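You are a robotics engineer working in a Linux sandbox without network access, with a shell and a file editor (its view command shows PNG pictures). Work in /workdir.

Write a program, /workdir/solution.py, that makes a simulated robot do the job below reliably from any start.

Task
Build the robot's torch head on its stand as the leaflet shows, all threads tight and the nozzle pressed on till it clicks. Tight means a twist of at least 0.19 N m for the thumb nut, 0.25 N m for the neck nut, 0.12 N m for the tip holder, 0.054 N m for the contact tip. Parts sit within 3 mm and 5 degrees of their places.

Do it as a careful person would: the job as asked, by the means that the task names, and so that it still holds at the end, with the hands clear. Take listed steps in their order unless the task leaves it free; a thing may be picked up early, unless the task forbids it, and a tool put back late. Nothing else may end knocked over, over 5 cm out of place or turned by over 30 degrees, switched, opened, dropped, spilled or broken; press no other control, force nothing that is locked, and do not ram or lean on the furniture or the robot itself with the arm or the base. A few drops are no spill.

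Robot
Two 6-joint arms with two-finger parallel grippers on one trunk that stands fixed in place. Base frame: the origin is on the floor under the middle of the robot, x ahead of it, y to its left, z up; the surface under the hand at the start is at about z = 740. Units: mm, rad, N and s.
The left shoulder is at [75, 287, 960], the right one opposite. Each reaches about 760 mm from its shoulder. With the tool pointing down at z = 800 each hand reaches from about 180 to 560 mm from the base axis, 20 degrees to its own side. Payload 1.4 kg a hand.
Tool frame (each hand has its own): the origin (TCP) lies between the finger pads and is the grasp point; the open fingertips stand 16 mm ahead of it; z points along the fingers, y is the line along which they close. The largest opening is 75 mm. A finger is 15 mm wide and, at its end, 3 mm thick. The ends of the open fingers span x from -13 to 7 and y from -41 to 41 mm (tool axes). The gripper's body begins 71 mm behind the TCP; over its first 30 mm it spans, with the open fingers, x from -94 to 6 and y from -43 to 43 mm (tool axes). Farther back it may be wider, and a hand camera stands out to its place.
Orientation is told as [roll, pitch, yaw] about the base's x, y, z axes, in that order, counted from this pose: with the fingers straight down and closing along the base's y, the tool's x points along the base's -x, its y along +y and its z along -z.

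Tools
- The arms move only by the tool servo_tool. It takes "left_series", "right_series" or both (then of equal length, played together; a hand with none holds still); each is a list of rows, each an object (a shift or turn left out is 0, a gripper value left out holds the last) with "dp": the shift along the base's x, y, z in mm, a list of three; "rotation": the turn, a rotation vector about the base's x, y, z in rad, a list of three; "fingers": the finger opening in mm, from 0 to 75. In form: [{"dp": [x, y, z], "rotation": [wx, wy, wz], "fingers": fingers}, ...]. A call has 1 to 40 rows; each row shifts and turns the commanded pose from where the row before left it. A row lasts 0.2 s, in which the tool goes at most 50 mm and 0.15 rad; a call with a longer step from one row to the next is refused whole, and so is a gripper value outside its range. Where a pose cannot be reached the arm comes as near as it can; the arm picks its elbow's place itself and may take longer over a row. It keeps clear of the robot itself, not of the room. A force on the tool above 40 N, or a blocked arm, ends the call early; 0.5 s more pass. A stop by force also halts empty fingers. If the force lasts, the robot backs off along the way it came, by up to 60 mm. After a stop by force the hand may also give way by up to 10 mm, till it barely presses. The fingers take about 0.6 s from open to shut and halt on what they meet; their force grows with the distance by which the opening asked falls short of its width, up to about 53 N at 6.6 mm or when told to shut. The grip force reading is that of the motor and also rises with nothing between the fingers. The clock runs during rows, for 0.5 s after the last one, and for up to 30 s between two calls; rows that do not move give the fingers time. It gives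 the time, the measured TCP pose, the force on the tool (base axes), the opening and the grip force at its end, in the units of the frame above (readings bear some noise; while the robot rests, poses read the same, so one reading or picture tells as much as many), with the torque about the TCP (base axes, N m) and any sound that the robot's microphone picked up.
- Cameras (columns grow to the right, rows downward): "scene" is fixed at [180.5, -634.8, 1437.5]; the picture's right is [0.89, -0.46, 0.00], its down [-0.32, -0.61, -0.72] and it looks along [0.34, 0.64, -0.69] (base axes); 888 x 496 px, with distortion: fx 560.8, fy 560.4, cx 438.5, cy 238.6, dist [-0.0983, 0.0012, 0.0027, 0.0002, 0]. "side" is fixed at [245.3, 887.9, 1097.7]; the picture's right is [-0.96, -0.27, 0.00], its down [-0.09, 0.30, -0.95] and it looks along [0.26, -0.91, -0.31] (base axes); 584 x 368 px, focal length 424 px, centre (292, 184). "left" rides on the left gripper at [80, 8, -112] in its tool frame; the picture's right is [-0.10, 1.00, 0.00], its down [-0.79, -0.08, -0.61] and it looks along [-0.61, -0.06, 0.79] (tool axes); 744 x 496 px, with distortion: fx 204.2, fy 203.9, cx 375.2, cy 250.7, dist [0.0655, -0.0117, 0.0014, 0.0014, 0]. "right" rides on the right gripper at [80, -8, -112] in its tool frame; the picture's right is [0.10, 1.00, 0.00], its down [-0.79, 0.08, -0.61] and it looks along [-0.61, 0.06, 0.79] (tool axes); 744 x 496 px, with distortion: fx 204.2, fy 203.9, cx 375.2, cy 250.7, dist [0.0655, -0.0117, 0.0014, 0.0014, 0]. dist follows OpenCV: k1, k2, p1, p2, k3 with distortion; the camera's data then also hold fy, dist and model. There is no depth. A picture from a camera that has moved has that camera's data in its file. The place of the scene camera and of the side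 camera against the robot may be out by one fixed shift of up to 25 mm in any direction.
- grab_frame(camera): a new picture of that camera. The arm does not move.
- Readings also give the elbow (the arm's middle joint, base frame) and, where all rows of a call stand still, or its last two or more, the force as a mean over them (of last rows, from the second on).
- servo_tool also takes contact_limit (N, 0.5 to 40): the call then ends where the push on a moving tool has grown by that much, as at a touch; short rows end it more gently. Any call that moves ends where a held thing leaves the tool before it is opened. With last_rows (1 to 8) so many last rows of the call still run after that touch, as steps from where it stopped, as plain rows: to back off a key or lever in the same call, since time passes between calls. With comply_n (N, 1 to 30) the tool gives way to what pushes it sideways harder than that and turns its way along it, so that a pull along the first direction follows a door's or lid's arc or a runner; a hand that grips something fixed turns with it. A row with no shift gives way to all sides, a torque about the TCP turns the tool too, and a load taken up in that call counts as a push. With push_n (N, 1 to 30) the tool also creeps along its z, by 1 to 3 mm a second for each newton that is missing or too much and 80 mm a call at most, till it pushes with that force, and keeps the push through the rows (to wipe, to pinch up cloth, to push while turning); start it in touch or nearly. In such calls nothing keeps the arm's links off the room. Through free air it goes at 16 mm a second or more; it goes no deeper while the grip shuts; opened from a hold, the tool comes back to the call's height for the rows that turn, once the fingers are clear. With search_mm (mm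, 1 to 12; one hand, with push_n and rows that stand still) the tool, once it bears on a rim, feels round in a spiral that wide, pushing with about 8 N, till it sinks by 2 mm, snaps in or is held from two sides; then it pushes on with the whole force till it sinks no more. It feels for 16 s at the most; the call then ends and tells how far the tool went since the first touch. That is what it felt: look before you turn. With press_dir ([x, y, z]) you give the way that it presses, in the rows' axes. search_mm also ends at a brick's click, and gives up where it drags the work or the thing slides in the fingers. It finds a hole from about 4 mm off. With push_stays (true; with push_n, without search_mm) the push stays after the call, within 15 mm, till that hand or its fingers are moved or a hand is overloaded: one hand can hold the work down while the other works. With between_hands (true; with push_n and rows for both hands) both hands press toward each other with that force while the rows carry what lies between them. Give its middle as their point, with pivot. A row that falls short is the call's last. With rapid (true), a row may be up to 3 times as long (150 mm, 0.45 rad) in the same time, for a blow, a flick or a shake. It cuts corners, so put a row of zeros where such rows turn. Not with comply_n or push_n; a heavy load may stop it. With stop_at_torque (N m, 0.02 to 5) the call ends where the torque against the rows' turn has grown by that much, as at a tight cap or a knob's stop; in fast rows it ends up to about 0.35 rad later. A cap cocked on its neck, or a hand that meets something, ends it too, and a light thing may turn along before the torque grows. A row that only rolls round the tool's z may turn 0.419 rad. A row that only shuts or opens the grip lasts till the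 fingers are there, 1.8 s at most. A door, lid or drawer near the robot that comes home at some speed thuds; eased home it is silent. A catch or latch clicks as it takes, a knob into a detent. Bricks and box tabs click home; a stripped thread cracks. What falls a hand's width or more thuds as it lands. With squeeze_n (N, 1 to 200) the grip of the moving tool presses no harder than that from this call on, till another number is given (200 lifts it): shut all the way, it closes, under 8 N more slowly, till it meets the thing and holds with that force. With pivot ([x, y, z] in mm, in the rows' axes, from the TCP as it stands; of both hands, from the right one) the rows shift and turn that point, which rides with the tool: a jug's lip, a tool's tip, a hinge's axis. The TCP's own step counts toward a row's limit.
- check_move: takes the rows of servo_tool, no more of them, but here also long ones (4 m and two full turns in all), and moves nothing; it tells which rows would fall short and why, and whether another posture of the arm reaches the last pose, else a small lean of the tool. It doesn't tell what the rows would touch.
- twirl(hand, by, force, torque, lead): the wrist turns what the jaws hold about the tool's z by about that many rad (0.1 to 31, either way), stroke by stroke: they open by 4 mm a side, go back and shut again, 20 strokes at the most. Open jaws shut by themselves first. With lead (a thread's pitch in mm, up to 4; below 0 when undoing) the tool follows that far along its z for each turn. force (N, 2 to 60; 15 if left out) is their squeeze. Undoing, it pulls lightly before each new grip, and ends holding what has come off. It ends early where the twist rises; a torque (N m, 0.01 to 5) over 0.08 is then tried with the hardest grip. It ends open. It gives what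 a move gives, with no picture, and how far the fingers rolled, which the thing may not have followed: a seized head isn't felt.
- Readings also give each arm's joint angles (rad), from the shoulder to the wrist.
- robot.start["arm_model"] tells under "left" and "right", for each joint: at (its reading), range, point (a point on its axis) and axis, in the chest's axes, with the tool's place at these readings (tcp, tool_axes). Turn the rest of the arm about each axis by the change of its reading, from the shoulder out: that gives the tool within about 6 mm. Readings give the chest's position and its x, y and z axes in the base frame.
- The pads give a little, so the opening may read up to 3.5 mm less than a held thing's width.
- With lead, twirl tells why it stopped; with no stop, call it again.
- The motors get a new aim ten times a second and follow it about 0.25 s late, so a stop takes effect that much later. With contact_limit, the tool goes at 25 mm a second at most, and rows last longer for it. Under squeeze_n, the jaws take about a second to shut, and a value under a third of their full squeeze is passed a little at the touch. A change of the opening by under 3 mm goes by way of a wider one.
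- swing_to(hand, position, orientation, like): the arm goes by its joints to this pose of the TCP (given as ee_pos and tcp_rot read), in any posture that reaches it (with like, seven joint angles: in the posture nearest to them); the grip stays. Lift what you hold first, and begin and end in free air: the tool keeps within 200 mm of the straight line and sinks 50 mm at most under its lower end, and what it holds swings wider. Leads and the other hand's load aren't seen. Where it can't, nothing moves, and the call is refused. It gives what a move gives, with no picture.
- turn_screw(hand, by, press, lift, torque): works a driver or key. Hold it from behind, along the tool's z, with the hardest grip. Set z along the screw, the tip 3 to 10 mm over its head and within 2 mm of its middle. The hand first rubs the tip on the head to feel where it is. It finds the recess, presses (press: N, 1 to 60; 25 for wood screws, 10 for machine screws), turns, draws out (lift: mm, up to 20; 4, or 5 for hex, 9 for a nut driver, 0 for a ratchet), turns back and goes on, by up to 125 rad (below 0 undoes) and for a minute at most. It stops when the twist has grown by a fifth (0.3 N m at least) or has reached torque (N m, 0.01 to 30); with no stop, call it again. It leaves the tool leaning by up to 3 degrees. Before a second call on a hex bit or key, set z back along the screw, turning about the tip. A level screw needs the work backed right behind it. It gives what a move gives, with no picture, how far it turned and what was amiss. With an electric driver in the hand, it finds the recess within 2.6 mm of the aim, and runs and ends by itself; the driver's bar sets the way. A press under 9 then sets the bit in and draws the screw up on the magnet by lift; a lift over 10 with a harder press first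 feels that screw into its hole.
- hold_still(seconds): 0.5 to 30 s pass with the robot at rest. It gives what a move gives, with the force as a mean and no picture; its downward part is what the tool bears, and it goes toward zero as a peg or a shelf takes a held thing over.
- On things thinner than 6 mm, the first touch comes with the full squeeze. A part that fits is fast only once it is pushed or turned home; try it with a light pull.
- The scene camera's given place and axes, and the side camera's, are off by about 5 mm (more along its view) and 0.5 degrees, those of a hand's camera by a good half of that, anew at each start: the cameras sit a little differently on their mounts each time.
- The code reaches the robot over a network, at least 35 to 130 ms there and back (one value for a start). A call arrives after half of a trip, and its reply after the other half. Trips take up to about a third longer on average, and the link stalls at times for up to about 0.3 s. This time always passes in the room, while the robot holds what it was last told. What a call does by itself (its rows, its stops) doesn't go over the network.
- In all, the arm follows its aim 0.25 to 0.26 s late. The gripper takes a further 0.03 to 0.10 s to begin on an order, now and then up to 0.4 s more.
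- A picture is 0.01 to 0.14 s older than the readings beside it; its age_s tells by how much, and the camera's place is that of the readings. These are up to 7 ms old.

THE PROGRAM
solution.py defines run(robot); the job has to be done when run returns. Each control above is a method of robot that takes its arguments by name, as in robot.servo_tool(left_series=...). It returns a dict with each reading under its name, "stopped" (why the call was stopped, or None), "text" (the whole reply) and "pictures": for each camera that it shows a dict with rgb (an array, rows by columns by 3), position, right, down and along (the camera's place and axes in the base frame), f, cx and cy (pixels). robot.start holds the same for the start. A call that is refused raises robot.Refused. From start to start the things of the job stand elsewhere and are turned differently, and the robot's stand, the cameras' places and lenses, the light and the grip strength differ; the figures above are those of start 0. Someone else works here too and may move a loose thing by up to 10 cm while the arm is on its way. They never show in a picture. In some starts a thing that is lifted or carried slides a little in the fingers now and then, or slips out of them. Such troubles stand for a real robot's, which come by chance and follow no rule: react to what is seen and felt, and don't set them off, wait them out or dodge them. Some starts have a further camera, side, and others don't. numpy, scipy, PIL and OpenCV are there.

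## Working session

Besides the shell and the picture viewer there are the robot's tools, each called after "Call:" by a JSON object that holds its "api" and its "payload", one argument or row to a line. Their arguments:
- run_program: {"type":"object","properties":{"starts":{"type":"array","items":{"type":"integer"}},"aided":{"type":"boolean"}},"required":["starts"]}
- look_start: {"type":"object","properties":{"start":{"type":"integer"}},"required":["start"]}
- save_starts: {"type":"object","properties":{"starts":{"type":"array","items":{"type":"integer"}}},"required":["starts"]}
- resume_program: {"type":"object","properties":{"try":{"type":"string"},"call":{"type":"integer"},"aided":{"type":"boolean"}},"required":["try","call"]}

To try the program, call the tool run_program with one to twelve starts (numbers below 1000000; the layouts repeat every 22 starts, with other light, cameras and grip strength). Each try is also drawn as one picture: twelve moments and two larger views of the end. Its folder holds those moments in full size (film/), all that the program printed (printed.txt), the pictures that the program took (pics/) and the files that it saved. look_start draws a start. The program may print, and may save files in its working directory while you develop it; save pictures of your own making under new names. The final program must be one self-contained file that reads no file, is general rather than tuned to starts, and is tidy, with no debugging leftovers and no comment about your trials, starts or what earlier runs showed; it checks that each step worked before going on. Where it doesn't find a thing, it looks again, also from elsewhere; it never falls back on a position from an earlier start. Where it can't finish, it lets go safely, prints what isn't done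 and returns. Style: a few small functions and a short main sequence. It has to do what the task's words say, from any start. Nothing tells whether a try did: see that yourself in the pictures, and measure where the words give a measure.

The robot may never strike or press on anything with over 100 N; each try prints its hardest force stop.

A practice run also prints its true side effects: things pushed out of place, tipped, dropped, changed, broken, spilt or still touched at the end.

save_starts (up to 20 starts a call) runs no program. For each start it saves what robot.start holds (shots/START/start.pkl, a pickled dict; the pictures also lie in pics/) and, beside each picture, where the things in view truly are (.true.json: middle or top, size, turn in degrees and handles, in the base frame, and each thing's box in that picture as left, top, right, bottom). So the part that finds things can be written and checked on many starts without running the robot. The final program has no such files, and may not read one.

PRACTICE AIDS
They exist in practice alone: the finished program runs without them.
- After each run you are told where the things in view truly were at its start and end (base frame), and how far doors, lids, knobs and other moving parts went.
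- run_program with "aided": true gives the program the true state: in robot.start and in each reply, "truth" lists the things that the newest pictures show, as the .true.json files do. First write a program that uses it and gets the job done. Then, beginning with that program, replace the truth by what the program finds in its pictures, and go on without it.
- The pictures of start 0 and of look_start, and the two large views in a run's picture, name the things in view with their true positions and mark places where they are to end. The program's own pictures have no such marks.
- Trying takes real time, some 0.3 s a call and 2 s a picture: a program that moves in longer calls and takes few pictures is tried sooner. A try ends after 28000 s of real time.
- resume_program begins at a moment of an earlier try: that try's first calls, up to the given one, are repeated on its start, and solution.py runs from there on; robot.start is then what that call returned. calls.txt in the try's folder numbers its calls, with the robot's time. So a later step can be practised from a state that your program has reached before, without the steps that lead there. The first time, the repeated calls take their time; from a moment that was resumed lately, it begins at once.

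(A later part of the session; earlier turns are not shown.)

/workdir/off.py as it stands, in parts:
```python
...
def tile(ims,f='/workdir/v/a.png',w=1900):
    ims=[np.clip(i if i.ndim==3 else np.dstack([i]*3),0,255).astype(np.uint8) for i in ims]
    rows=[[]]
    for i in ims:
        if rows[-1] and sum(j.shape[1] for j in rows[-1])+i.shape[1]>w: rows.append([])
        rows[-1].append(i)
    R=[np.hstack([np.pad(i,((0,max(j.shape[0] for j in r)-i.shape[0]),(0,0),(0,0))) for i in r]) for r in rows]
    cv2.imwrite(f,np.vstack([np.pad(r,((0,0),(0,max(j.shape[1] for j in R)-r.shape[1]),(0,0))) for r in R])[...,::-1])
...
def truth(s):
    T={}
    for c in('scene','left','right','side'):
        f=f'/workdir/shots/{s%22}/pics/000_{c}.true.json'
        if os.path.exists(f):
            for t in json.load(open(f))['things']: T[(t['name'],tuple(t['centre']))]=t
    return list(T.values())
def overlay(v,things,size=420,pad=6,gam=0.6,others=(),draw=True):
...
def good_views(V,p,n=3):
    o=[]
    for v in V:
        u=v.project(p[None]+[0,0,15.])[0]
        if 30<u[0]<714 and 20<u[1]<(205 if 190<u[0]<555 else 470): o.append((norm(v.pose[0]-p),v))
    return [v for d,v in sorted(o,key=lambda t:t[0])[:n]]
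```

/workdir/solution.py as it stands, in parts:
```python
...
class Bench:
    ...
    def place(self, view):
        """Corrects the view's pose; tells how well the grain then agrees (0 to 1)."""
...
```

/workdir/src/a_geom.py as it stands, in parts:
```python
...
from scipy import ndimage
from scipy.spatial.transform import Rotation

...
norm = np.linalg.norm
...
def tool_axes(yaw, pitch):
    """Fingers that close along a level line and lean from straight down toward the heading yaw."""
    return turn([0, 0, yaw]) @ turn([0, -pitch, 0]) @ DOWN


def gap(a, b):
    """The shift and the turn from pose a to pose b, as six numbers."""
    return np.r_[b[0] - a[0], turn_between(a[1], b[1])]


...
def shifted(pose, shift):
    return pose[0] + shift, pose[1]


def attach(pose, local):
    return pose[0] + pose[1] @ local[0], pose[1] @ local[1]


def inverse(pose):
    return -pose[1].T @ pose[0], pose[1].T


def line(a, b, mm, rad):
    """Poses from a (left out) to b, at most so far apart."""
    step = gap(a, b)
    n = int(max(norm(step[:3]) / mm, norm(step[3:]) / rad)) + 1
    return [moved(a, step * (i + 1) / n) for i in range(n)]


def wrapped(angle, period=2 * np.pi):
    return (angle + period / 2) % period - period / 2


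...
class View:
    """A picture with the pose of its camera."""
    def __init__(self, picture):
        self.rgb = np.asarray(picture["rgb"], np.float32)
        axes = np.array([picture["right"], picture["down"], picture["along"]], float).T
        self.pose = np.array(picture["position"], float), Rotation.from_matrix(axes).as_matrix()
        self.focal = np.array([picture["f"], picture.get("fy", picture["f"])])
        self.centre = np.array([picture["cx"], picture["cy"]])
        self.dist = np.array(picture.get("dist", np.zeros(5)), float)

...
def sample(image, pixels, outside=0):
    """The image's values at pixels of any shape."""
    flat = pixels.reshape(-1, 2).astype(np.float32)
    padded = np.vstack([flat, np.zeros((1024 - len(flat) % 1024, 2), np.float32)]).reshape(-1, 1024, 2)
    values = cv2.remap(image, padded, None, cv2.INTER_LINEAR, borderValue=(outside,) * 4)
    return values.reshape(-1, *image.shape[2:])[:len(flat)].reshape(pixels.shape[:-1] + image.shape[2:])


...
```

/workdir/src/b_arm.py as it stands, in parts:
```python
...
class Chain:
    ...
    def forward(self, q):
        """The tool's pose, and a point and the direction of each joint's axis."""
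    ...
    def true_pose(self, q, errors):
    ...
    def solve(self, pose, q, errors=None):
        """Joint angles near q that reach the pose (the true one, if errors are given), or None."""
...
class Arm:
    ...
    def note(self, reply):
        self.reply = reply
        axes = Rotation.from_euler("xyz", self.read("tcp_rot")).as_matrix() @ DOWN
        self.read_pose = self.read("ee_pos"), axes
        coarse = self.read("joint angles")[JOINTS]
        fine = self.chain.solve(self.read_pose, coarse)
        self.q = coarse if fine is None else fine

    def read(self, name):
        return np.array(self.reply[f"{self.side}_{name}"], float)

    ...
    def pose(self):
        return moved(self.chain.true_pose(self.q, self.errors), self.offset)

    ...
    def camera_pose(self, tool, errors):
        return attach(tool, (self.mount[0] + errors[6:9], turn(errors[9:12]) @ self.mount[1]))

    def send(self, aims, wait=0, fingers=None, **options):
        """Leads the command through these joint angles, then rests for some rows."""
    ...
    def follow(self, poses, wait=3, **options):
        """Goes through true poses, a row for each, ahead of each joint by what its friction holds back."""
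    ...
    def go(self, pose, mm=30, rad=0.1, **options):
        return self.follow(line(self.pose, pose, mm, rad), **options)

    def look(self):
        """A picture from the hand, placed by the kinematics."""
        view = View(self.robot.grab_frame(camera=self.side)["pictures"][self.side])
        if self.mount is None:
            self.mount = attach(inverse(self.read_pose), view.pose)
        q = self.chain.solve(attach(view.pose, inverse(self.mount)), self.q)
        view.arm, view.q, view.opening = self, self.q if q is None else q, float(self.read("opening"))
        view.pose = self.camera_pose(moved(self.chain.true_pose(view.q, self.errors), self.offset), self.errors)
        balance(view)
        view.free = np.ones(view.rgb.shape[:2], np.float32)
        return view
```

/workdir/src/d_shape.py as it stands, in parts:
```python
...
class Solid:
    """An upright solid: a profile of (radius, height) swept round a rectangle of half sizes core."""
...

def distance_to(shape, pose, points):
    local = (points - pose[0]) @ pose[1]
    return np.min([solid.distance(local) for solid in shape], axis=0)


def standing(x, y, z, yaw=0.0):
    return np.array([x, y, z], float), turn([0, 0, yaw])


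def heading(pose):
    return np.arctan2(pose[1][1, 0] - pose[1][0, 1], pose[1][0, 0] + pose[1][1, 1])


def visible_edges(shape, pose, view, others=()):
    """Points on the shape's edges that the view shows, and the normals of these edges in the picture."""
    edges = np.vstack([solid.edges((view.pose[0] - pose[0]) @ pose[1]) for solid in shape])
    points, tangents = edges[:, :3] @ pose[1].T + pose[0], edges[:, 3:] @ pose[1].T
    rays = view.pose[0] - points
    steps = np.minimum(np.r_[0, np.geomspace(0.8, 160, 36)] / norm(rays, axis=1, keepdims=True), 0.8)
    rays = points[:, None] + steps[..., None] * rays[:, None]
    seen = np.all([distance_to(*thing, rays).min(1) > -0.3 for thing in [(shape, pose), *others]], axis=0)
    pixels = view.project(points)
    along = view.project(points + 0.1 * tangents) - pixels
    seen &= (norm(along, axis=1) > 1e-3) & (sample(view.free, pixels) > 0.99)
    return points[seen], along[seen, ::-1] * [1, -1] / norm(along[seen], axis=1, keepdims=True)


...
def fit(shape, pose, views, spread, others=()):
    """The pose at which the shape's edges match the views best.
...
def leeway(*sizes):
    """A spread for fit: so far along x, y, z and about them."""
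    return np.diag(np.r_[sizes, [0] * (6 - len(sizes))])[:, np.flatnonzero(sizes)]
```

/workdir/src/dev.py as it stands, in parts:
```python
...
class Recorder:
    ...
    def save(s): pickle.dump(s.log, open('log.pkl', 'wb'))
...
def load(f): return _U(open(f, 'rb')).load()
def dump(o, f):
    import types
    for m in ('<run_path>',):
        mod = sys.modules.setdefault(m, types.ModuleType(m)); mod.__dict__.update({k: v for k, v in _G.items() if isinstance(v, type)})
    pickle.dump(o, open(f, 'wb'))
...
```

```bash
cd /workdir && cat > src/e_parts.py <<'E'


# ---------------------------------------------------------------- the parts

def tube(radius, low, high, **more):
    return Solid([(radius, low), (radius, high)], **more)


def hole(radius, height, **more):
    return tube(radius, height - 0.01, height, **more)


STUDS = [(50, 0), (-50, 0)]
SHAPES = {
    "stand": [tube(3, 0, 9.7, core=(87, 42)), tube(23.8, 9.7, 27.7, core=(42, 0)),
              *(tube(3.6, 27.7, 61.5, at=stud) for stud in STUDS)],
    "rack": [tube(0.5, 0, 41.5, core=(83.7, 19.5))],
    "insulating plate": [tube(24, 0, 10, core=(42, 0)), hole(7.7, 10), *(hole(4.2, 10, at=stud) for stud in STUDS)],
    "torch body": [tube(24, 0, 7.7, core=(42, 0)), tube(20, 7.7, 39.7), tube(14, 39.7, 51.7),
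                   hole(0.4, 51.7, core=(6.7, 6.7)), *(hole(4.2, 7.7, at=stud) for stud in STUDS)],
    "thumb nut": [tube(7.5, 0, 8), tube(11.8, 8, 17.5, bore=4.25)],
    "rubber boot": [tube(25.3, 0, 29.7, bore=20.7)],
    "torch neck": [tube(0.4, 0, 18, core=(6.3, 6.3)), tube(12, 18, 21.5), tube(8.75, 21.5, 63), tube(6.5, 63, 77),
                   tube(4.75, 77, 88, bore=3)],
    "neck nut": [tube(18.7, 0, 18.4, bore=9.2)],
    "wire liner": [tube(2, 0, 38), tube(4.15, 38, 48)],
    "insulator sleeve": [tube(14.4, 0, 2.7), tube(11.6, 2.7, 13.7, bore=7.2)],
    "tip holder": [tube(8.2, 0, 23.8), tube(5, 23.8, 35.6, bore=3)],
    "gas diffuser": [tube(9.9, 0, 11.3, bore=5.7)],
    "contact tip": [tube(2.7, 0, 7), Solid([(4.75, 7), (4.75, 24), (2.5, 31)])],
    "gas nozzle": [Solid([(14.2, 0), (14.2, 47), (9.6, 73.8)], bore=7.7)],
}
E
python3 - <<'E'
import re
s=open('/workdir/src/b_arm.py').read()
s=s.replace("        view.free = np.ones(view.rgb.shape[:2], np.float32)\n","")
open('/workdir/src/b_arm.py','w').write(s)
s=open('/workdir/src/a_geom.py').read()
s=s.replace("from scipy.spatial.transform","from scipy.spatial import ConvexHull\nfrom scipy.spatial.transform")
open('/workdir/src/a_geom.py','w').write(s)
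s=open('/workdir/src/d_shape.py').read()
s=s.replace('''def distance_to(''','''class Wedge:
    """The convex solid round some upright rectangles, each given as (z, x from, x to, y from, y to)."""

    def __init__(self, *levels):
        self.planes = np.unique(ConvexHull([(x, y, z) for z, *sides in levels for x in sides[:2] for y in sides[2:]]
                                           ).equations.round(6), axis=0)

    def distance(self, points):
        return (points @ self.planes[:, :3].T + self.planes[:, 3]).max(-1)


def hand_shape(opening):
    fingers = [Wedge((17, -6, 7, side * opening / 2, side * (opening / 2 + 4)),
                     (-72, -72, 7, side * opening / 2, side * (opening / 2 + 38))) for side in (1, -1)]
    return [*fingers, Wedge((-68, -95, 7, -46, 46), (-105, -95, 7, -46, 46)), tube(30, -260, -100, at=(-44, 0))]


def distance_to(''')
s=s.replace("for thing in [(shape, pose), *others]], axis=0)","for thing in [(shape, pose), *others, *view.hands]], axis=0)")
s=s.replace("(sample(view.free, pixels) > 0.99)","np.all((pixels > 4) & (pixels < np.subtract(view.rgb.shape[1::-1], 5)), axis=1)")
open('/workdir/src/d_shape.py','w').write(s)
s=open('/workdir/src/a_geom.py').read()
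s=s.replace('''        self.dist = np.array''','''        self.hands = []
        self.dist = np.array''')
open('/workdir/src/a_geom.py','w').write(s)
E
cat > lab.py <<'E'
import json
View.hands=[]
class Lab: pass
W=Lab()
def say(*a):
    print(*[round(float(x),2) if isinstance(x,(float,np.floating)) else x for x in a],flush=True)
def begin(robot,tag):
    global L,R
    st=load(f'/tmp/st_{tag}.pkl'); W.__dict__.update(st); W.robot=Recorder(robot,st['calls']); W.shots=[]
    for a in W.arms: a.robot=W.robot; a.note(robot.start)
    L,R=W.arms
def end(tag):
    W.robot.save(); dump(dict(arms=W.arms,bench=W.bench,things=W.things,calls=W.robot.n),f'/tmp/st_{tag}.pkl'); dump(W.shots,'/tmp/shots.pkl'); print('state',tag,'calls',W.robot.n)
def see(arm,show=()):
    v=arm.look(); guess=v.pose; ag=W.bench.place(v); m=inverse(arm.camera_pose((np.zeros(3),np.eye(3)),arm.errors))
    v.tool=attach(v.pose,m); arm.offset=gap(arm.chain.true_pose(arm.q,arm.errors),v.tool) if ag>0.3 else arm.offset
    if ag<0.45: say('  weak place',ag)
    v.hands=[(hand_shape(float(a.read('opening'))),a.pose) for a in W.arms]; v.show=list(show); W.shots.append(v); return v
def settle(arm,pose,tol=0.6,n=4):
    arm.go(pose)
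    for i in range(n):
        v=see(arm); e=gap(pose,arm.pose); say('  settle',e[:3],np.degrees(e[3:]))
        if norm(e[:2])<tol and abs(e[2])<2*tol or i==n-1: return v
        arm.go(pose)
def grip(arm,opening,rows=5,**k):
    arm.send([],rows,fingers=opening,**k); say('  grip',arm.read('opening'),arm.read('grasp_force'))
def extra(reply):
    return [l for l in reply['text'].split('\n') if not l.startswith(('left','right','chest','clock'))]
def carry(arm,pose,z=900):
    p=arm.pose; arm.follow(line(p,(np.r_[p[0][:2],max(z,p[0][2])],p[1]),20,.1)+line((np.r_[p[0][:2],max(z,p[0][2])],p[1]),(np.r_[pose[0][:2],max(z,pose[0][2])],pose[1]),30,.1)+line((np.r_[pose[0][:2],max(z,pose[0][2])],pose[1]),pose,20,.1))
def take(arm,name,yaw,pitch,height,width,z=880,off=(0,0),**k):
    sh=SHAPES[name.rstrip('2')]; p=W.things[name]; g=(p[0]+[*off,height],tool_axes(yaw,pitch))
    arm.send([],1,fingers=min(75,width+24)); carry(arm,shifted(g,[0,0,45]),z); v=see(arm)
    O=[(SHAPES['rack'],W.things['rack'])] if p[0][2]>741 else []
    sp=leeway(1.5,1.5,0,0,0,0.01*(name in('torch body','insulating plate')))
    p,sc=fit(sh,p,[v],sp,O); say('take',name,gap(W.things[name],p)[:2],sc); v.show=[(sh,p)]
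    g=(p[0]+[*off,height],tool_axes(yaw,pitch)); settle(arm,shifted(g,[0,0,4]),1.5,1); settle(arm,g,1.0,2)
    grip(arm,0,7,**k); v=see(arm); p2,sc=fit(sh,p,[v],sp,O); say('  closed',gap(p,p2)[:3],np.degrees(gap(p,p2)[3:]),sc); v.show=[(sh,p2)]
    arm.held=attach(inverse(v.tool),p2); arm.name=name.rstrip('2'); say('  held',arm.held[0])
def held_check(arm,views=None):
    sh=SHAPES[arm.name]; views=views or [see(arm)]; T=arm.pose; p=attach(T,arm.held); sp=np.zeros((6,4))
    sp[:3,0]=T[1][:,0]; sp[:3,1]=T[1][:,2]; sp[3:,2]=0.02*T[1][:,1]; sp[:3,2]=np.cross(sp[3:,2],p[0]-T[0]); sp[:3,3]=0.4*T[1][:,1]
    q,sc=fit(sh,p,views,sp); say('  in hand',gap(p,q)[:3],np.degrees(gap(p,q)[3:]),sc)
    for v in views: v.show=[(sh,q)]
    return q
def tool_for(arm,part): return attach(part,inverse(arm.held))
E
cat > mkstate.py <<'E'
exec(open('off.py').read()); exec(open('lab.py').read())
s=int(sys.argv[1]); arms,V,B=load(f'/tmp/cal{s}.pkl'); T={}
for t in truth(s):
    if t['name'] not in SHAPES: continue
    p=standing(*t['centre'][:2],t['foot_top_z'][0],np.radians(t['yaw'])); O=[([tube(0.5,0,42,core=(30,30))],standing(*p[0][:2],740))] if t['foot_top_z'][0]>741 else ()
    T[t['name']+'2'*(t['name'] in T)]=fit(SHAPES[t['name']],p,good_views(V,p[0],4),leeway(4,4,0,0,0,0.02*(t['size'][0]>100)),O)[0]
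n=T['torch neck'][0]
for k,d in(('stand',[-80,155]),('rack',[0,-60])):
    p=standing(*(n[:2]+d),740,-np.pi/2); T[k]=fit(SHAPES[k],p,good_views(V,p[0],6),leeway(2,2,0,0,0,0.01))[0]
for k,p in T.items(): print(k,p[0],np.degrees(heading(p)).round(1))
for a in arms: a.aim=a.q
dump(dict(arms=arms,bench=B,things=T,calls=44),f'/tmp/st_s{s}.pkl')
E
python3 mkstate.py 2
cat > mk.sh <<'E'
#!/bin/bash
cd /workdir; cat src/[a-y]_*.py src/dev.py lab.py ${1:-exp.py} > solution.py; python3 -m py_compile solution.py
E
cat > show.py <<'E'
exec(open('off.py').read())
S=load('/tmp/shots.pkl'); ims=[]
sel=[int(a) for a in sys.argv[1:]] or [i for i,v in enumerate(S) if v.show]
for i in sel:
    v=S[i]
    im=overlay(v,v.show,470,pad=25,draw=not os.environ.get('RAW')) if v.show else 255*(v.rgb[::-1,::-1]/255).clip(0,1)[150:,137:607]**0.6
    im=np.ascontiguousarray(im).astype(np.uint8); cv2.putText(im,f'{i} {v.arm.side}',(5,18),0,0.6,(255,255,0),2); ims.append(im)
tile(ims)
E
cat > exp.py <<'E'
def run(robot):
    begin(robot,'s2')
    try:
        S=W.things['stand']; p=W.things['insulating plate']; yaw=heading(p)-np.pi; W.things['insulating plate']=standing(*p[0],yaw)
        take(L,'insulating plate',yaw,0.0,17.5,48)
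        goal=shifted(S,[0,0,66]); carry(L,tool_for(L,shifted(goal,[0,0,15])),870); held_check(L)
        R.go((np.array([430.,-110,900]),tool_axes(0.9,0.5)))
        v=settle(L,tool_for(L,goal),0.5,4); w=see(R); q=held_check(L,[v,w]); say('plate vs stand',gap(goal,q)[:3],np.degrees(gap(goal,q)[3:]))
        w.show.append((SHAPES['stand'],S)); v.show.append((SHAPES['stand'],S))
    finally: end('a')
E
./mk.sh
```

```text
insulating plate [281.4  270.17 740.  ] 108.2
torch body [548.   232.54 740.  ] 31.2
rubber boot [646.91 384.81 740.  ] 47.0
torch neck [ 574.1  -105.75  764.  ] -90.0
wire liner [ 573.58 -165.87  744.  ] -90.0
insulator sleeve [ 424.7  -171.06  740.  ] -28.0
gas diffuser [567.88 101.55 740.  ] -148.0
thumb nut [587.87 493.74 740.  ] -35.0
thumb nut2 [396.63 100.55 740.  ] 23.0
neck nut [ 497.09 -251.91  740.  ] 111.0
tip holder [496.24 -79.13 740.  ] 58.0
contact tip [ 573.53 -220.53  775.  ] -90.0
gas nozzle [373.09 -26.26 740.  ] 160.0
stand [494.88  49.72 740.  ] -90.3
rack [ 573.93 -166.01  740.  ] -90.4
```

Call:
{"api": "resume_program", "payload": {
  "try": "007_start2",
  "call": 44
}}

```text
start 2: the program crashed; ended at 96 s after 11 calls; force stops 0; side effects: th pad is still touched; picture: runs/011_start2/film.png
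truly, at the start (base frame, mm): insulating plate middle [276.0, 270.0, 745.0], turned 108.0 degrees; torch body middle [542.0, 234.0, 766.0], turned 31.0 degrees; rubber boot middle [641.0, 386.0, 755.0], turned 47.0 degrees; torch neck middle [570.0, -105.0, 808.0], turned -90.0 degrees; wire liner middle [570.0, -165.0, 768.0], turned -90.0 degrees; insulator sleeve middle [421.0, -171.0, 747.0], turned -28.0 degrees; gas diffuser middle [563.0, 102.0, 746.0], turned -148.0 degrees; thumb nut middle [582.0, 495.0, 749.0], turned -35.0 degrees; thumb nut middle [391.0, 100.0, 749.0], turned 23.0 degrees; neck nut middle [493.0, -252.0, 749.0], turned 111.0 degrees; tip holder middle [492.0, -79.0, 758.0], turned 58.0 degrees; contact tip middle [570.0, -220.0, 791.0], turned -90.0 degrees; gas nozzle middle [368.0, -26.0, 777.0], turned 160.0 degrees
truly, at the end (base frame, mm): insulating plate middle [275.0, 270.0, 745.0], turned 108.0 degrees; torch body middle [542.0, 234.0, 766.0], turned 31.0 degrees; rubber boot middle [641.0, 386.0, 755.0], turned 47.0 degrees; torch neck middle [570.0, -105.0, 808.0], turned -90.0 degrees; wire liner middle [570.0, -165.0, 768.0], turned -90.0 degrees; insulator sleeve middle [421.0, -171.0, 747.0], turned -28.0 degrees; gas diffuser middle [563.0, 102.0, 746.0], turned -148.0 degrees; thumb nut middle [582.0, 495.0, 749.0], turned -35.0 degrees; thumb nut middle [391.0, 100.0, 749.0], turned 23.0 degrees; neck nut middle [493.0, -252.0, 749.0], turned 111.0 degrees; tip holder middle [492.0, -79.0, 758.0], turned 58.0 degrees; contact tip middle [570.0, -220.0, 791.0], turned -90.0 degrees; gas nozzle middle [368.0, -26.0, 777.0], turned 160.0 degrees
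take insulating plate [-0.66 -0.06] 0.67
  settle [ 2.39 -1.04 -1.39] [0.43 0.43 0.37]
  settle [ 1.43 -1.11  0.3 ] [ 0.25 -0.15  0.19]
  settle [ 1.36 -1.14  0.17] [ 0.25 -0.14  0.17]
  grip 46.2 55.7
  closed [0.15 0.41 0.  ] [ 0.    0.   -0.15] 0.65
  held [ 1.19  0.3  17.65]
state a calls 55
Traceback (most recent call last):
  File "solution.py", line 668, in run
    goal=shifted(S,[0,0,66]); carry(L,tool_for(L,shifted(goal,[0,0,15])),870); held_check(L)
                              ~~~~~^^^^^^^^^^^^^^^^^^^^^^^^^^^^^^^^^^^^^^^^^^
  File "solution.py", line 646, in carry
    p=arm.pose; arm.follow(line(p,(np.r_[p[0][:2],max(z,p[0][2])],p[1]),20,.1)+line((np.r_[p[0][:2],max(z,p[0][2])],p[1]),(np.r_[pose[0][:2],max(z,pose[0][2])],pose[1]),30,.1)+line((np.r_[pose[0][:2],max(z,pose[0][2])],pose[1]),pose,20,.1))
                ~~~~~~~~~~^^^^^^^^^^^^^^^^^^^^^^^^^^^^^^^^^^^^^^^^^^^^^^^^^^^^^^^^^^^^^^^^^^^^^^^^^^^^^^^^^^^^^^^^^^^^^^^^^^^^^^^^^^^^^^^^^^^^^^^^^^^^^^^^^^^^^^^^^^^^^^^^^^^^^^^^^^^^^^^^^^^^^^^^^^^^^^^^^^^^^^^^^^^^^^^^^^^^^^^^^^^^^^^^^^^^^^
  File "solution.py", line 237, in follow
    raise Trouble(f"the {self.side} arm does not reach {pose[0].round()}")
<run_path>.Trouble: the left arm does not reach [494.  48. 870.]
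```

```bash
cd /workdir && cat > t10.py <<'E'
exec(open('off.py').read())
arms,V,B=load('/tmp/cal2.pkl'); L,R=arms
def ok(a,p,yaw,pitch):
    d=np.array(p[:2])-a.chain.base[:2]; az=np.arctan2(d[1],d[0])
    q0=np.array([-az,0.6,1.0,1.0,1.57,wrapped(yaw-az)*0.8])
    return a.chain.solve((np.array(p,float),tool_axes(yaw,pitch)),q0)
print(L.q, ok(L,[490,50,830],-1.57,0.3))
for dist in (455,474,497,524,554,587):
  for z in (790,830,870,910,950,990):
    s=f'{dist} z{z}: '
    for pitch in (0,10,20,30,40,50,60):
        ys=[y for y in range(0,181,5) if (q:=ok(L,[60+dist,300,z],np.radians(y),np.radians(pitch))) is not None and q[2]>0.3]
        s+=f' p{pitch}:'+(f'{ys[0]:3d}-{ys[-1]:3d}' if ys else '   -   ')
    print(s)
E
python3 t10.py
```

```text
[-0.7   0.14  1.66  1.33  1.57 -0.2 ] [ 0.51  0.94  1.03  1.02  1.31 -1.04]
455 z790:  p0:  0-120 p10:  0-115 p20:  0-110 p30:  0-105 p40:  0-100 p50:  0- 95 p60:  0- 85
455 z830:  p0:  0-120 p10:  0-115 p20:  0-110 p30:  0-105 p40:  0-100 p50:  0- 95 p60:  0- 85
455 z870:  p0:  0-120 p10:  0-115 p20:  0-110 p30:  0-105 p40:  0- 95 p50:  0- 90 p60:  0- 85
455 z910:  p0: 40-120 p10:  0-115 p20:  0-105 p30:  0- 95 p40:  0- 90 p50:  0- 85 p60:  0- 80
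455 z950:  p0: 85-120 p10:  0- 90 p20:  0- 85 p30:  0- 85 p40:  0- 85 p50:  0- 80 p60:  0- 80
455 z990:  p0:   -    p10:   -    p20:  0- 65 p30:  0- 75 p40:  0- 75 p50:  0- 75 p60:  0- 75
474 z790:  p0:  0-120 p10:  0-115 p20:  0-110 p30:  0-105 p40:  0-100 p50:  0- 95 p60:  0- 90
474 z830:  p0:  0-120 p10:  0-115 p20:  0-110 p30:  0-105 p40:  0-100 p50:  0- 90 p60:  0- 85
474 z870:  p0: 35-120 p10:  0-115 p20:  0-110 p30:  0-100 p40:  0- 90 p50:  0- 85 p60:  0- 85
474 z910:  p0: 70-120 p10:  0-115 p20:  0- 95 p30:  0- 90 p40:  0- 85 p50:  0- 85 p60:  0- 80
474 z950:  p0:110-120 p10:  0- 35 p20:  0- 75 p30:  0- 80 p40:  0- 80 p50:  0- 80 p60:  0- 75
474 z990:  p0:   -    p10:   -    p20:  0- 50 p30:  0- 65 p40:  0- 70 p50:  0- 75 p60:  0- 75
497 z790:  p0: 45-120 p10:  0-115 p20:  0-110 p30:  0-105 p40:  0- 95 p50:  0- 90 p60:  0- 85
497 z830:  p0: 55-120 p10:  0-115 p20:  0-110 p30:  0-100 p40:  0- 90 p50:  0- 85 p60:  0- 85
497 z870:  p0: 75-120 p10:  0-115 p20:  0- 95 p30:  0- 90 p40:  0- 85 p50:  0- 85 p60:  0- 80
497 z910:  p0:100-120 p10:   -    p20:  0- 80 p30:  0- 80 p40:  0- 80 p50:  0- 80 p60:  0- 80
497 z950:  p0:   -    p10:   -    p20:  0- 60 p30:  0- 70 p40:  0- 75 p50:  0- 75 p60:  0- 75
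497 z990:  p0:   -    p10:   -    p20:  0- 20 p30:  0- 60 p40:  0- 65 p50:  0- 70 p60:  0- 70
524 z790:  p0: 85-120 p10:  0-115 p20:  0- 95 p30:  0- 90 p40:  0- 85 p50:  0- 85 p60:  0- 80
524 z830:  p0: 95-120 p10:   -    p20:  0- 85 p30:  0- 85 p40:  0- 85 p50:  0- 80 p60:  0- 80
524 z870:  p0:110-120 p10:   -    p20:  0- 70 p30:  0- 75 p40:  0- 80 p50:  0- 80 p60:  0- 75
524 z910:  p0:   -    p10:   -    p20:  0- 50 p30:  0- 70 p40:  0- 75 p50:  0- 75 p60:  0- 75
524 z950:  p0:   -    p10:   -    p20:   -    p30:  0- 55 p40:  0- 65 p50:  0- 70 p60:  0- 70
524 z990:  p0:   -    p10:   -    p20:   -    p30:  0- 40 p40:  0- 55 p50:  0- 65 p60:  0- 70
554 z790:  p0:   -    p10:   -    p20:  0- 55 p30:  0- 70 p40:  0- 75 p50:  0- 75 p60:  0- 75
554 z830:  p0:   -    p10:   -    p20:  0- 40 p30:  0- 65 p40:  0- 70 p50:  0- 70 p60:  0- 75
554 z870:  p0:   -    p10:   -    p20:  0-  5 p30:  0- 55 p40:  0- 65 p50:  0- 70 p60:  0- 70
554 z910:  p0:   -    p10:   -    p20:   -    p30:  0- 45 p40:  0- 60 p50:  0- 65 p60:  0- 70
554 z950:  p0:   -    p10:   -    p20:   -    p30:  0- 30 p40:  0- 55 p50:  0- 60 p60:  0- 65
554 z990:  p0:   -    p10:   -    p20:   -    p30:   -    p40:  0- 45 p50:  0- 55 p60:  0- 60
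587 z790:  p0:   -    p10:   -    p20:   -    p30:  0- 45 p40:  0- 60 p50:  0- 65 p60:  0- 65
587 z830:  p0:   -    p10:   -    p20:   -    p30:  0- 40 p40:  0- 55 p50:  0- 60 p60:  0- 65
587 z870:  p0:   -    p10:   -    p20:   -    p30:  0- 25 p40:  0- 50 p50:  0- 60 p60:  0- 65
587 z910:  p0:   -    p10:   -    p20:   -    p30:   -    p40:  0- 45 p50:  0- 55 p60:  0- 60
587 z950:  p0:   -    p10:   -    p20:   -    p30:   -    p40:  0- 35 p50:  0- 50 p60:  0- 60
587 z990:  p0:   -    p10:   -    p20:   -    p30:   -    p40:  0- 20 p50:  0- 45 p60:  0- 55
```

```bash
cd /workdir && python3 - <<'E'
s=open('lab.py').read()
s=s.replace("def take(","""def gpose(p,yaw,pitch,low,off=(0,0)):
    T=tool_axes(yaw,pitch); return p[0]+[*off,low+5*np.cos(pitch)+8*np.sin(pitch)]-T@[-1,0,11],T
def take(""").replace("g=(p[0]+[*off,height],tool_axes(yaw,pitch))","g=gpose(p,yaw,pitch,height,off)")
open('lab.py','w').write(s)
E
cat > exp.py <<'E'
def run(robot):
    begin(robot,'s2')
    try:
        S=W.things['stand']; p=W.things['insulating plate']; yaw=heading(p)-np.pi; W.things['insulating plate']=standing(*p[0],yaw)
        take(L,'insulating plate',yaw,0.4,1.0,48)
        goal=shifted(S,[0,0,66]); carry(L,tool_for(L,shifted(goal,[0,0,15])),870); held_check(L)
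        R.go((np.array([430.,-110,900]),tool_axes(0.9,0.5)))
        v=settle(L,tool_for(L,goal),0.5,4); w=see(R); q=held_check(L,[v,w]); say('plate vs stand',gap(goal,q)[:3],np.degrees(gap(goal,q)[3:]))
        w.show.append((SHAPES['stand'],S)); v.show=w.show
    finally: end('a')
E
./mk.sh
```

```text
(no output)
```

Call:
{"api": "resume_program", "payload": {
  "try": "007_start2",
  "call": 44
}}

```text
start 2: the program ran to its end; ended at 111 s after 21 calls; force stops 0; side effects: th pad is still touched; picture: runs/012_start2/film.png
truly, at the start (base frame, mm): insulating plate middle [276.0, 270.0, 745.0], turned 108.0 degrees; torch body middle [542.0, 234.0, 766.0], turned 31.0 degrees; rubber boot middle [641.0, 386.0, 755.0], turned 47.0 degrees; torch neck middle [570.0, -105.0, 808.0], turned -90.0 degrees; wire liner middle [570.0, -165.0, 768.0], turned -90.0 degrees; insulator sleeve middle [421.0, -171.0, 747.0], turned -28.0 degrees; gas diffuser middle [563.0, 102.0, 746.0], turned -148.0 degrees; thumb nut middle [582.0, 495.0, 749.0], turned -35.0 degrees; thumb nut middle [391.0, 100.0, 749.0], turned 23.0 degrees; neck nut middle [493.0, -252.0, 749.0], turned 111.0 degrees; tip holder middle [492.0, -79.0, 758.0], turned 58.0 degrees; contact tip middle [570.0, -220.0, 791.0], turned -90.0 degrees; gas nozzle middle [368.0, -26.0, 777.0], turned 160.0 degrees
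truly, at the end (base frame, mm): insulating plate middle [489.0, 50.0, 810.0], turned 90.0 degrees; torch body middle [542.0, 234.0, 766.0], turned 31.0 degrees; rubber boot middle [641.0, 386.0, 755.0], turned 47.0 degrees; torch neck middle [570.0, -105.0, 808.0], turned -90.0 degrees; wire liner middle [570.0, -165.0, 768.0], turned -90.0 degrees; insulator sleeve middle [421.0, -171.0, 747.0], turned -28.0 degrees; gas diffuser middle [563.0, 102.0, 746.0], turned -148.0 degrees; thumb nut middle [582.0, 495.0, 749.0], turned -35.0 degrees; thumb nut middle [391.0, 100.0, 749.0], turned 23.0 degrees; neck nut middle [493.0, -252.0, 749.0], turned 111.0 degrees; tip holder middle [492.0, -79.0, 758.0], turned 58.0 degrees; contact tip middle [570.0, -220.0, 791.0], turned -90.0 degrees; gas nozzle middle [368.0, -26.0, 777.0], turned 160.0 degrees; leaflet middle [806.0, 17.0, 873.0], turned -86.0 degrees
take insulating plate [-0.44  0.27] 0.7
  weak place 0.28
  settle [ 0.52 -1.41 -0.61] [0.7  0.16 0.41]
  weak place 0.29
  settle [-0.35 -0.68 -0.27] [0.68 0.43 0.35]
  grip 46.6 56.3
  weak place 0.38
  closed [-2.08 -0.33  0.  ] [0.   0.   0.03] 0.69
  held [ 3.17  0.33 18.69]
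  in hand [ 0.09 -0.05 -0.07] [-0.11 -0.    0.  ] 0.63
  settle [-0.47  1.09 -2.39] [0.76 0.32 0.45]
  settle [-0.88 -0.03 -2.13] [0.78 0.28 0.33]
  settle [-0.18 -0.53 -1.23] [0.72 0.12 0.32]
  settle [-0.19 -0.4  -1.12] [0.67 0.13 0.31]
  in hand [0.02 0.36 0.26] [ 0.05  0.   -0.  ] 0.65
plate vs stand [-0.19  0.18 -0.91] [0.72 0.13 0.31]
state a calls 65
```

```bash
cd /workdir && python3 show.py
```

```text
(no output)
```

View /workdir/v/a.png

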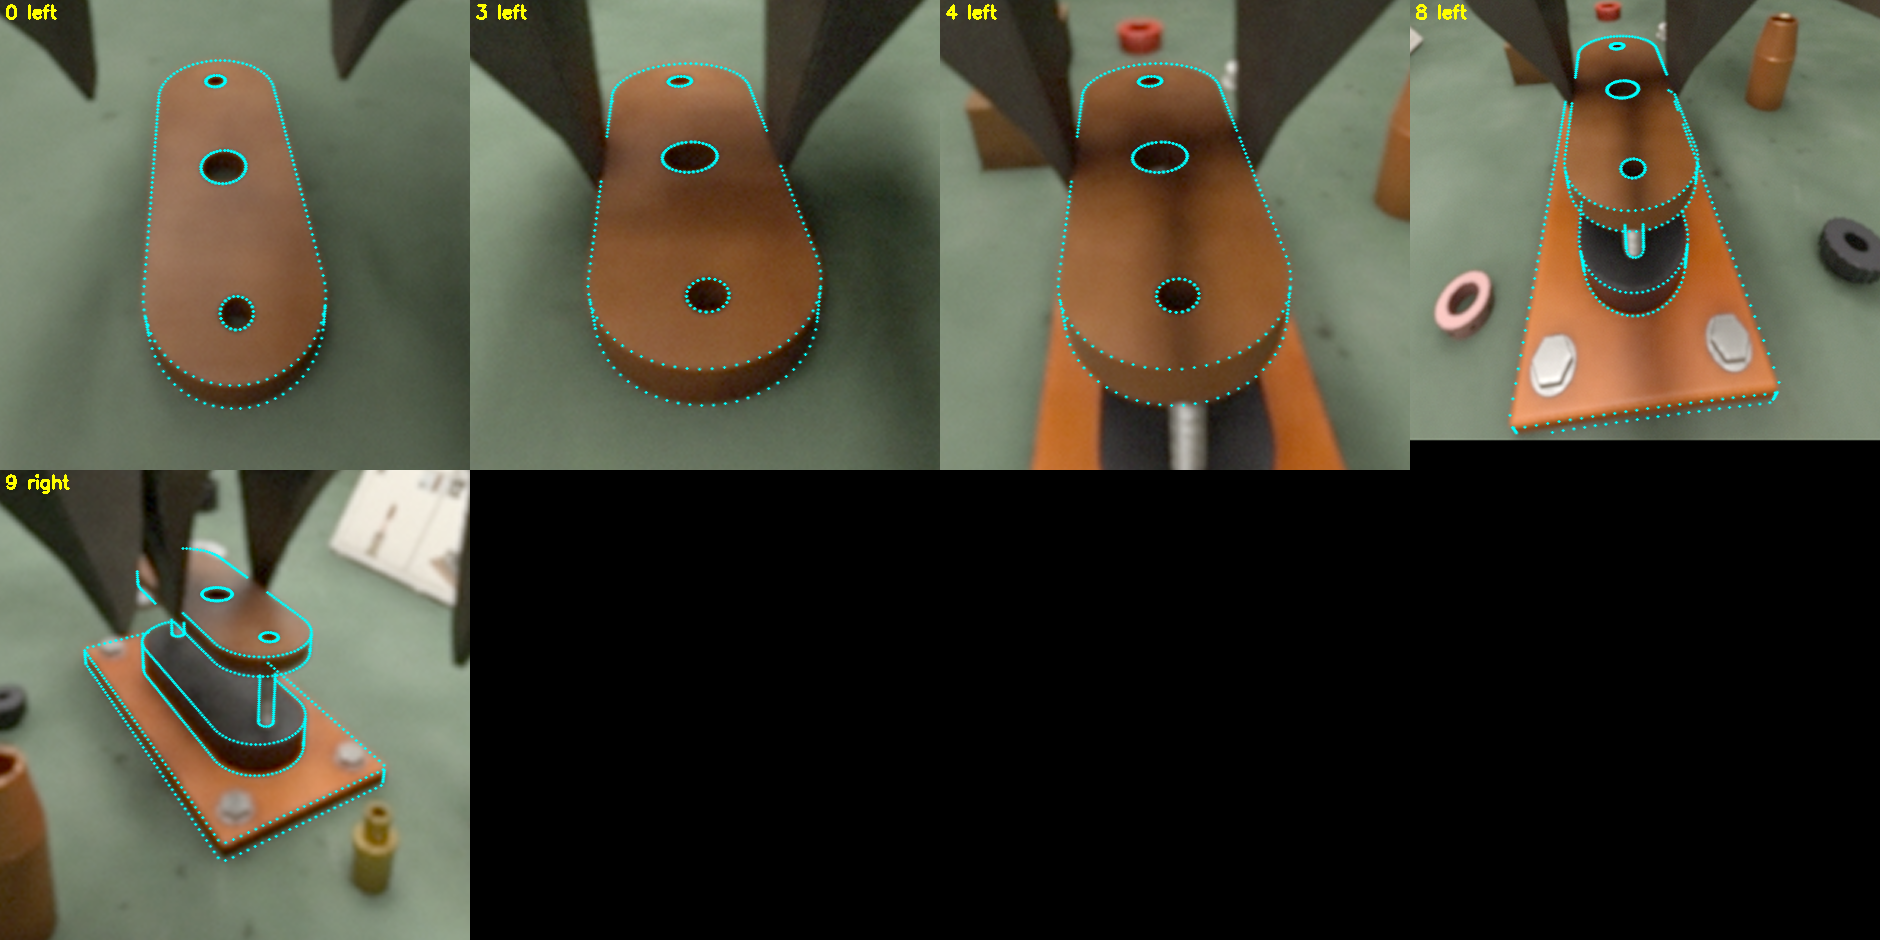

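```bash
cd /workdir && cat >> lab.py <<'E'
def state(arm,goal,tag=''):
    p=attach(arm.pose,arm.held); e=gap(goal,p); c=gap(arm.read_pose,arm.chain.forward(arm.aim)[0])
    say(tag,'part-goal',e[:3],np.degrees(e[3:]),'cmd',c[:3],'F',arm.read('wrist_force'),'T',arm.read('ft_torque'),arm.reply['stopped'] or '',extra(arm.reply) or '')
def lower(arm,goal,dzs):
    for dz in dzs:
        arm.send([arm.chain.solve(shifted(arm.chain.forward(arm.aim)[0],[0,0,-dz]),arm.aim)],2); state(arm,goal)
E
cat > exp.py <<'E'
def run(robot):
    begin(robot,'a')
    try:
        S=W.things['stand']; goal=shifted(S,[0,0,27.7]); state(L,goal)
        lower(L,goal,[2]*8); held_check(L,[see(L),see(R)])
        lower(L,goal,[5]*6); held_check(L,[see(L),see(R)])
    finally: end('b')
E
./mk.sh
```

```text
(no output)
```

Call:
{"api": "resume_program", "payload": {
  "try": "012_start2",
  "call": 65
}}

```text
start 2: the program ran to its end; ended at 129 s after 18 calls; force stops 0; side effects: th pad is still touched; picture: runs/013_start2/film.png
truly, at the start (base frame, mm): insulating plate middle [276.0, 270.0, 745.0], turned 108.0 degrees; torch body middle [542.0, 234.0, 766.0], turned 31.0 degrees; rubber boot middle [641.0, 386.0, 755.0], turned 47.0 degrees; torch neck middle [570.0, -105.0, 808.0], turned -90.0 degrees; wire liner middle [570.0, -165.0, 768.0], turned -90.0 degrees; insulator sleeve middle [421.0, -171.0, 747.0], turned -28.0 degrees; gas diffuser middle [563.0, 102.0, 746.0], turned -148.0 degrees; thumb nut middle [582.0, 495.0, 749.0], turned -35.0 degrees; thumb nut middle [391.0, 100.0, 749.0], turned 23.0 degrees; neck nut middle [493.0, -252.0, 749.0], turned 111.0 degrees; tip holder middle [492.0, -79.0, 758.0], turned 58.0 degrees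; contact tip middle [570.0, -220.0, 791.0], turned -90.0 degrees; gas nozzle middle [368.0, -26.0, 777.0], turned 160.0 degrees
truly, at the end (base frame, mm): insulating plate middle [490.0, 49.0, 773.0], turned 90.0 degrees; torch body middle [542.0, 234.0, 766.0], turned 31.0 degrees; rubber boot middle [641.0, 386.0, 755.0], turned 47.0 degrees; torch neck middle [570.0, -105.0, 808.0], turned -90.0 degrees; wire liner middle [570.0, -165.0, 768.0], turned -90.0 degrees; insulator sleeve middle [421.0, -171.0, 747.0], turned -28.0 degrees; gas diffuser middle [563.0, 102.0, 746.0], turned -148.0 degrees; thumb nut middle [582.0, 495.0, 749.0], turned -35.0 degrees; thumb nut middle [391.0, 100.0, 749.0], turned 23.0 degrees; neck nut middle [493.0, -252.0, 749.0], turned 111.0 degrees; tip holder middle [492.0, -79.0, 758.0], turned 58.0 degrees; contact tip middle [570.0, -220.0, 791.0], turned -90.0 degrees; gas nozzle middle [368.0, -26.0, 777.0], turned 160.0 degrees; leaflet middle [806.0, 17.0, 873.0], turned -86.0 degrees
 part-goal [ 0.85 -0.48 39.38] [ 0.38 -0.13  0.48] cmd [ 0.97 -0.9   0.36] F [ 2.5 -0.8 -0.6] T [0.02 0.01 0.04]  ['taken']
 part-goal [ 0.43  0.13 38.27] [ 0.38 -0.03  0.49] cmd [ 1.37 -1.5  -0.54] F [-0.2 -0.2 -0.6] T [0.04 0.03 0.04]  
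 part-goal [ 1.26  0.14 36.98] [ 0.38 -0.13  0.48] cmd [ 0.57 -1.5  -1.24] F [ 0.4 -0.5  0.9] T [0.07 0.03 0.01]  
 part-goal [ 0.49  1.06 34.29] [ 0.38 -0.13  0.48] cmd [ 1.36 -2.39 -0.54] F [ 2.  -1.2  1.3] T [0.07 0.04 0.02]  
 part-goal [ 0.43  0.76 33.3 ] [ 0.38 -0.23  0.47] cmd [ 1.46 -2.09 -1.54] F [ 0.4 -1.1 -0.1] T [0.09 0.06 0.04]  
 part-goal [ 0.61  0.68 30.88] [ 0.38 -0.13  0.42] cmd [ 1.25 -1.99 -1.14] F [-3.5  2.   0. ] T [0.06 0.02 0.07]  
 part-goal [ 0.51  0.28 29.78] [ 0.38 -0.13  0.42] cmd [ 1.35 -1.59 -2.04] F [-3.1  1.3  0.6] T [0.08 0.09 0.07]  
 part-goal [ 0.94  0.47 28.49] [ 0.33 -0.23  0.35] cmd [ 0.94 -1.78 -2.73] F [0.3 0.  1.8] T [0.06 0.02 0.03]  
 part-goal [ 1.11  0.61 25.06] [ 0.39 -0.02  0.38] cmd [ 0.74 -1.88 -1.33] F [-5.3  1.6  0.3] T [0.09 0.05 0.04]  
  in hand [-0.03  0.56  0.13] [0.39 0.   0.  ] 0.63
 part-goal [ 0.76 -1.01 21.79] [ 0.26 -0.33  0.36] cmd [ 0.64 -1.68 -1.83] F [ 0.3 -1.5  0.2] T [0.03 0.07 0.05]  
 part-goal [ 1.07 -0.87 17.07] [ 0.31 -0.23  0.43] cmd [ 0.34 -1.78 -2.13] F [-1.4  1.1  0.4] T [0.07 0.03 0.03]  
 part-goal [ 0.66 -1.14 11.84] [ 0.32 -0.13  0.27] cmd [ 0.74 -1.48 -1.93] F [-0.9 -0.3  1. ] T [0.01 0.05 0.05]  
 part-goal [ 0.35 -1.65  6.36] [ 0.2  -0.33  0.24] cmd [ 1.14 -0.98 -1.43] F [-2.   0.9  1.4] T [0.05 0.02 0.  ]  
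 part-goal [ 0.68 -1.21  1.76] [ 0.25 -0.33  0.36] cmd [ 0.84 -1.38 -1.83] F [0.  1.2 1.3] T [0.06 0.03 0.02]  
 part-goal [ 0.46 -1.46 -0.85] [ 0.03 -0.22  0.31] cmd [ 1.04 -1.18 -4.23] F [0.3 0.2 7.1] T [ 0.11  0.19 -0.02]  
  in hand [ 0.05  0.18 -0.03] [0.19 0.   0.  ] 0.59
state b calls 83
```

```bash
cd /workdir && cat >> lab.py <<'E'
def park(a): carry(a,(np.array([300.,330*a.sign,960]),tool_axes(0,0.1)),930)
def release(arm,by=14):
    grip(arm,min(75,float(arm.read('opening'))+by),4); arm.go(shifted(arm.pose,[0,0,40]))
def refit(name,views,pose,sp=None):
    O=[(SHAPES[k.rstrip('2')],p) for k,p in W.things.items() if k!=name and norm(p[0][:2]-pose[0][:2])<70]
    sh=SHAPES[name.rstrip('2')]; q,sc=fit(sh,pose,views,leeway(.7,.7,2) if sp is None else sp,O); W.things[name]=q
    for v in views: v.show=[(sh,q)]
    S=W.things['stand']; say('refit',name,attach(inverse(S),q)[0],np.degrees(heading(attach(inverse(S),q))),sc); return q
E
cat > exp.py <<'E'
def run(robot):
    begin(robot,'b')
    try:
        S=W.things['stand']; release(L); refit('insulating plate',[see(L),see(R)],shifted(S,[0,0,28]))
        p=W.things['torch body']; W.things['torch body']=standing(*p[0],heading(p)-np.pi)
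        take(L,'torch body',np.radians(-55),0.5,16,40)
        goal=shifted(S,[0,0,37.7]); carry(L,tool_for(L,shifted(goal,[0,0,40])),880)
        v=settle(L,tool_for(L,shifted(goal,[0,0,28])),0.5,4); held_check(L,[v,see(R)])
        lower(L,goal,[3,3,3,5,5,5,5,3]); release(L); refit('torch body',[see(L),see(R)],goal,leeway(.7,.7,2,0,0,.01))
        take(L,'thumb nut2',np.radians(-30),0.5,7,24)
        goal=shifted(attach(S,standing(-50,0,0)),[0,0,61.5]); T=tool_axes(np.radians(45),0.5); goal=(goal[0],T@L.held[1])
        carry(L,tool_for(L,shifted(goal,[0,0,20])),870)
        v=settle(L,tool_for(L,shifted(goal,[0,0,4])),0.5,4); held_check(L,[v,see(R)])
    finally: end('c')
E
./mk.sh
```

```text
(no output)
```

Call:
{"api": "resume_program", "payload": {
  "try": "013_start2",
  "call": 83
}}

```text
start 2: the program ran to its end; ended at 201 s after 58 calls; force stops 0; side effects: th nut1 is still touched; picture: runs/014_start2/film.png
truly, at the start (base frame, mm): insulating plate middle [276.0, 270.0, 745.0], turned 108.0 degrees; torch body middle [542.0, 234.0, 766.0], turned 31.0 degrees; rubber boot middle [641.0, 386.0, 755.0], turned 47.0 degrees; torch neck middle [570.0, -105.0, 808.0], turned -90.0 degrees; wire liner middle [570.0, -165.0, 768.0], turned -90.0 degrees; insulator sleeve middle [421.0, -171.0, 747.0], turned -28.0 degrees; gas diffuser middle [563.0, 102.0, 746.0], turned -148.0 degrees; thumb nut middle [582.0, 495.0, 749.0], turned -35.0 degrees; thumb nut middle [391.0, 100.0, 749.0], turned 23.0 degrees; neck nut middle [493.0, -252.0, 749.0], turned 111.0 degrees; tip holder middle [492.0, -79.0, 758.0], turned 58.0 degrees; contact tip middle [570.0, -220.0, 791.0], turned -90.0 degrees; gas nozzle middle [368.0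, -26.0, 777.0], turned 160.0 degrees
truly, at the end (base frame, mm): insulating plate middle [490.0, 49.0, 773.0], turned 90.0 degrees; torch body middle [490.0, 50.0, 804.0], turned 90.0 degrees; rubber boot middle [641.0, 386.0, 755.0], turned 47.0 degrees; torch neck middle [570.0, -105.0, 808.0], turned -90.0 degrees; wire liner middle [570.0, -165.0, 768.0], turned -90.0 degrees; insulator sleeve middle [421.0, -171.0, 747.0], turned -28.0 degrees; gas diffuser middle [563.0, 102.0, 746.0], turned -148.0 degrees; thumb nut middle [582.0, 495.0, 749.0], turned -35.0 degrees; thumb nut middle [495.0, 99.0, 816.0], turned 97.0 degrees; neck nut middle [493.0, -252.0, 749.0], turned 111.0 degrees; tip holder middle [492.0, -79.0, 758.0], turned 58.0 degrees; contact tip middle [570.0, -220.0, 791.0], turned -90.0 degrees; gas nozzle middle [368.0, -26.0, 777.0], turned 160.0 degrees; leaflet middle [806.0, 17.0, 873.0], turned -86.0 degrees
  grip 60.1 0.0
refit insulating plate [ 0.96  0.38 27.76] 0.0 0.62
take torch body [-0.16  0.08] 0.61
  settle [-0.53 -1.65  1.23] [0.31 0.15 0.1 ]
  settle [-0.66 -1.81  1.14] [0.36 0.31 0.12]
  settle [ 0.27 -1.54  1.09] [0.38 0.16 0.06]
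  grip 39.5 55.5
  closed [ 0.01 -0.18  0.  ] [ 0.    0.   -0.06] 0.6
  held [11.93  0.41 32.71]
  settle [-4.67  1.25 -3.29] [ 0.4   1.24 -0.06]
  settle [-2.07 -0.46 -0.6 ] [ 0.09  0.72 -0.06]
  settle [-1.36 -0.82  0.02] [ 0.01  0.6  -0.07]
  settle [-1.27 -0.94  0.12] [ 0.01  0.58 -0.07]
  in hand [-0.13 -0.03  0.1 ] [-0.01  0.17  0.  ] 0.65
 part-goal [-1.77 -0.87 26.65] [ 0.11  0.69 -0.02] cmd [ 3.43  1.18 -0.17] F [ 0.1 -0.1 -1.2] T [-0.04  0.02 -0.02]  
 part-goal [-2.4   0.13 23.6 ] [0.25 0.98 0.  ] cmd [ 3.92  0.28 -0.17] F [-2.8  1.6  1.5] T [-0.07  0.08 -0.04]  
 part-goal [-0.72 -0.56 21.79] [ 0.06  0.47 -0.04] cmd [ 2.51  0.89 -1.27] F [0.9 0.  0.6] T [ 0.02  0.06 -0.02]  
 part-goal [-0.68  0.04 15.88] [0.16 0.47 0.01] cmd [ 2.51  0.39 -0.37] F [0.7 0.3 0.4] T [0.02 0.05 0.03]  
 part-goal [-0.84  0.43 10.78] [0.26 0.47 0.06] cmd [ 2.71  0.09 -0.27] F [ 0.4 -0.9 -1. ] T [0.   0.08 0.  ]  
 part-goal [-0.71  0.36  5.77] [0.26 0.47 0.06] cmd [ 2.61  0.19 -0.27] F [ 0.3 -0.5 -0.1] T [0.01 0.08 0.03]  
 part-goal [-0.38  0.53  1.36] [0.17 0.47 0.01] cmd [ 2.31 -0.01 -0.87] F [-0.1 -0.5 -1.1] T [0.02 0.03 0.05]  
 part-goal [-0.53  0.14 -0.73] [0.16 0.41 0.07] cmd [ 2.51  0.4  -1.76] F [-1.   0.4  3.2] T [-0.18 -0.02 -0.02]  
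  grip 53.4 0.0
refit torch body [ 0.24 -0.72 37.89] 0.03 0.66
take thumb nut2 [-1.51 -0.41] 0.58
  settle [2.35 0.83 1.4 ] [0.06 0.7  0.42]
  settle [ 0.35 -1.68  0.47] [ 0.29  0.58 -0.1 ]
  settle [ 0.92 -2.05  0.7 ] [ 0.28  0.53 -0.08]
  grip 22.4 56.5
  closed [-1.06  0.18  0.  ] [0. 0. 0.] 0.45
  held [ 8.88  0.26 23.65]
  settle [-1.55 -1.75 -0.44] [-0.54 -0.06  0.15]
  settle [-0.57 -0.98 -0.72] [-0.26  0.22  0.28]
  settle [ 2.21 -1.65  1.72] [-0.45 -0.31  0.16]
  settle [ 2.34 -1.53  1.67] [-0.46 -0.3   0.15]
  in hand [0.28 0.61 0.56] [-0.31  0.31 -0.  ] 0.66
state c calls 141
```

```bash
cd /workdir && python3 show.py
```

```text
(no output)
```

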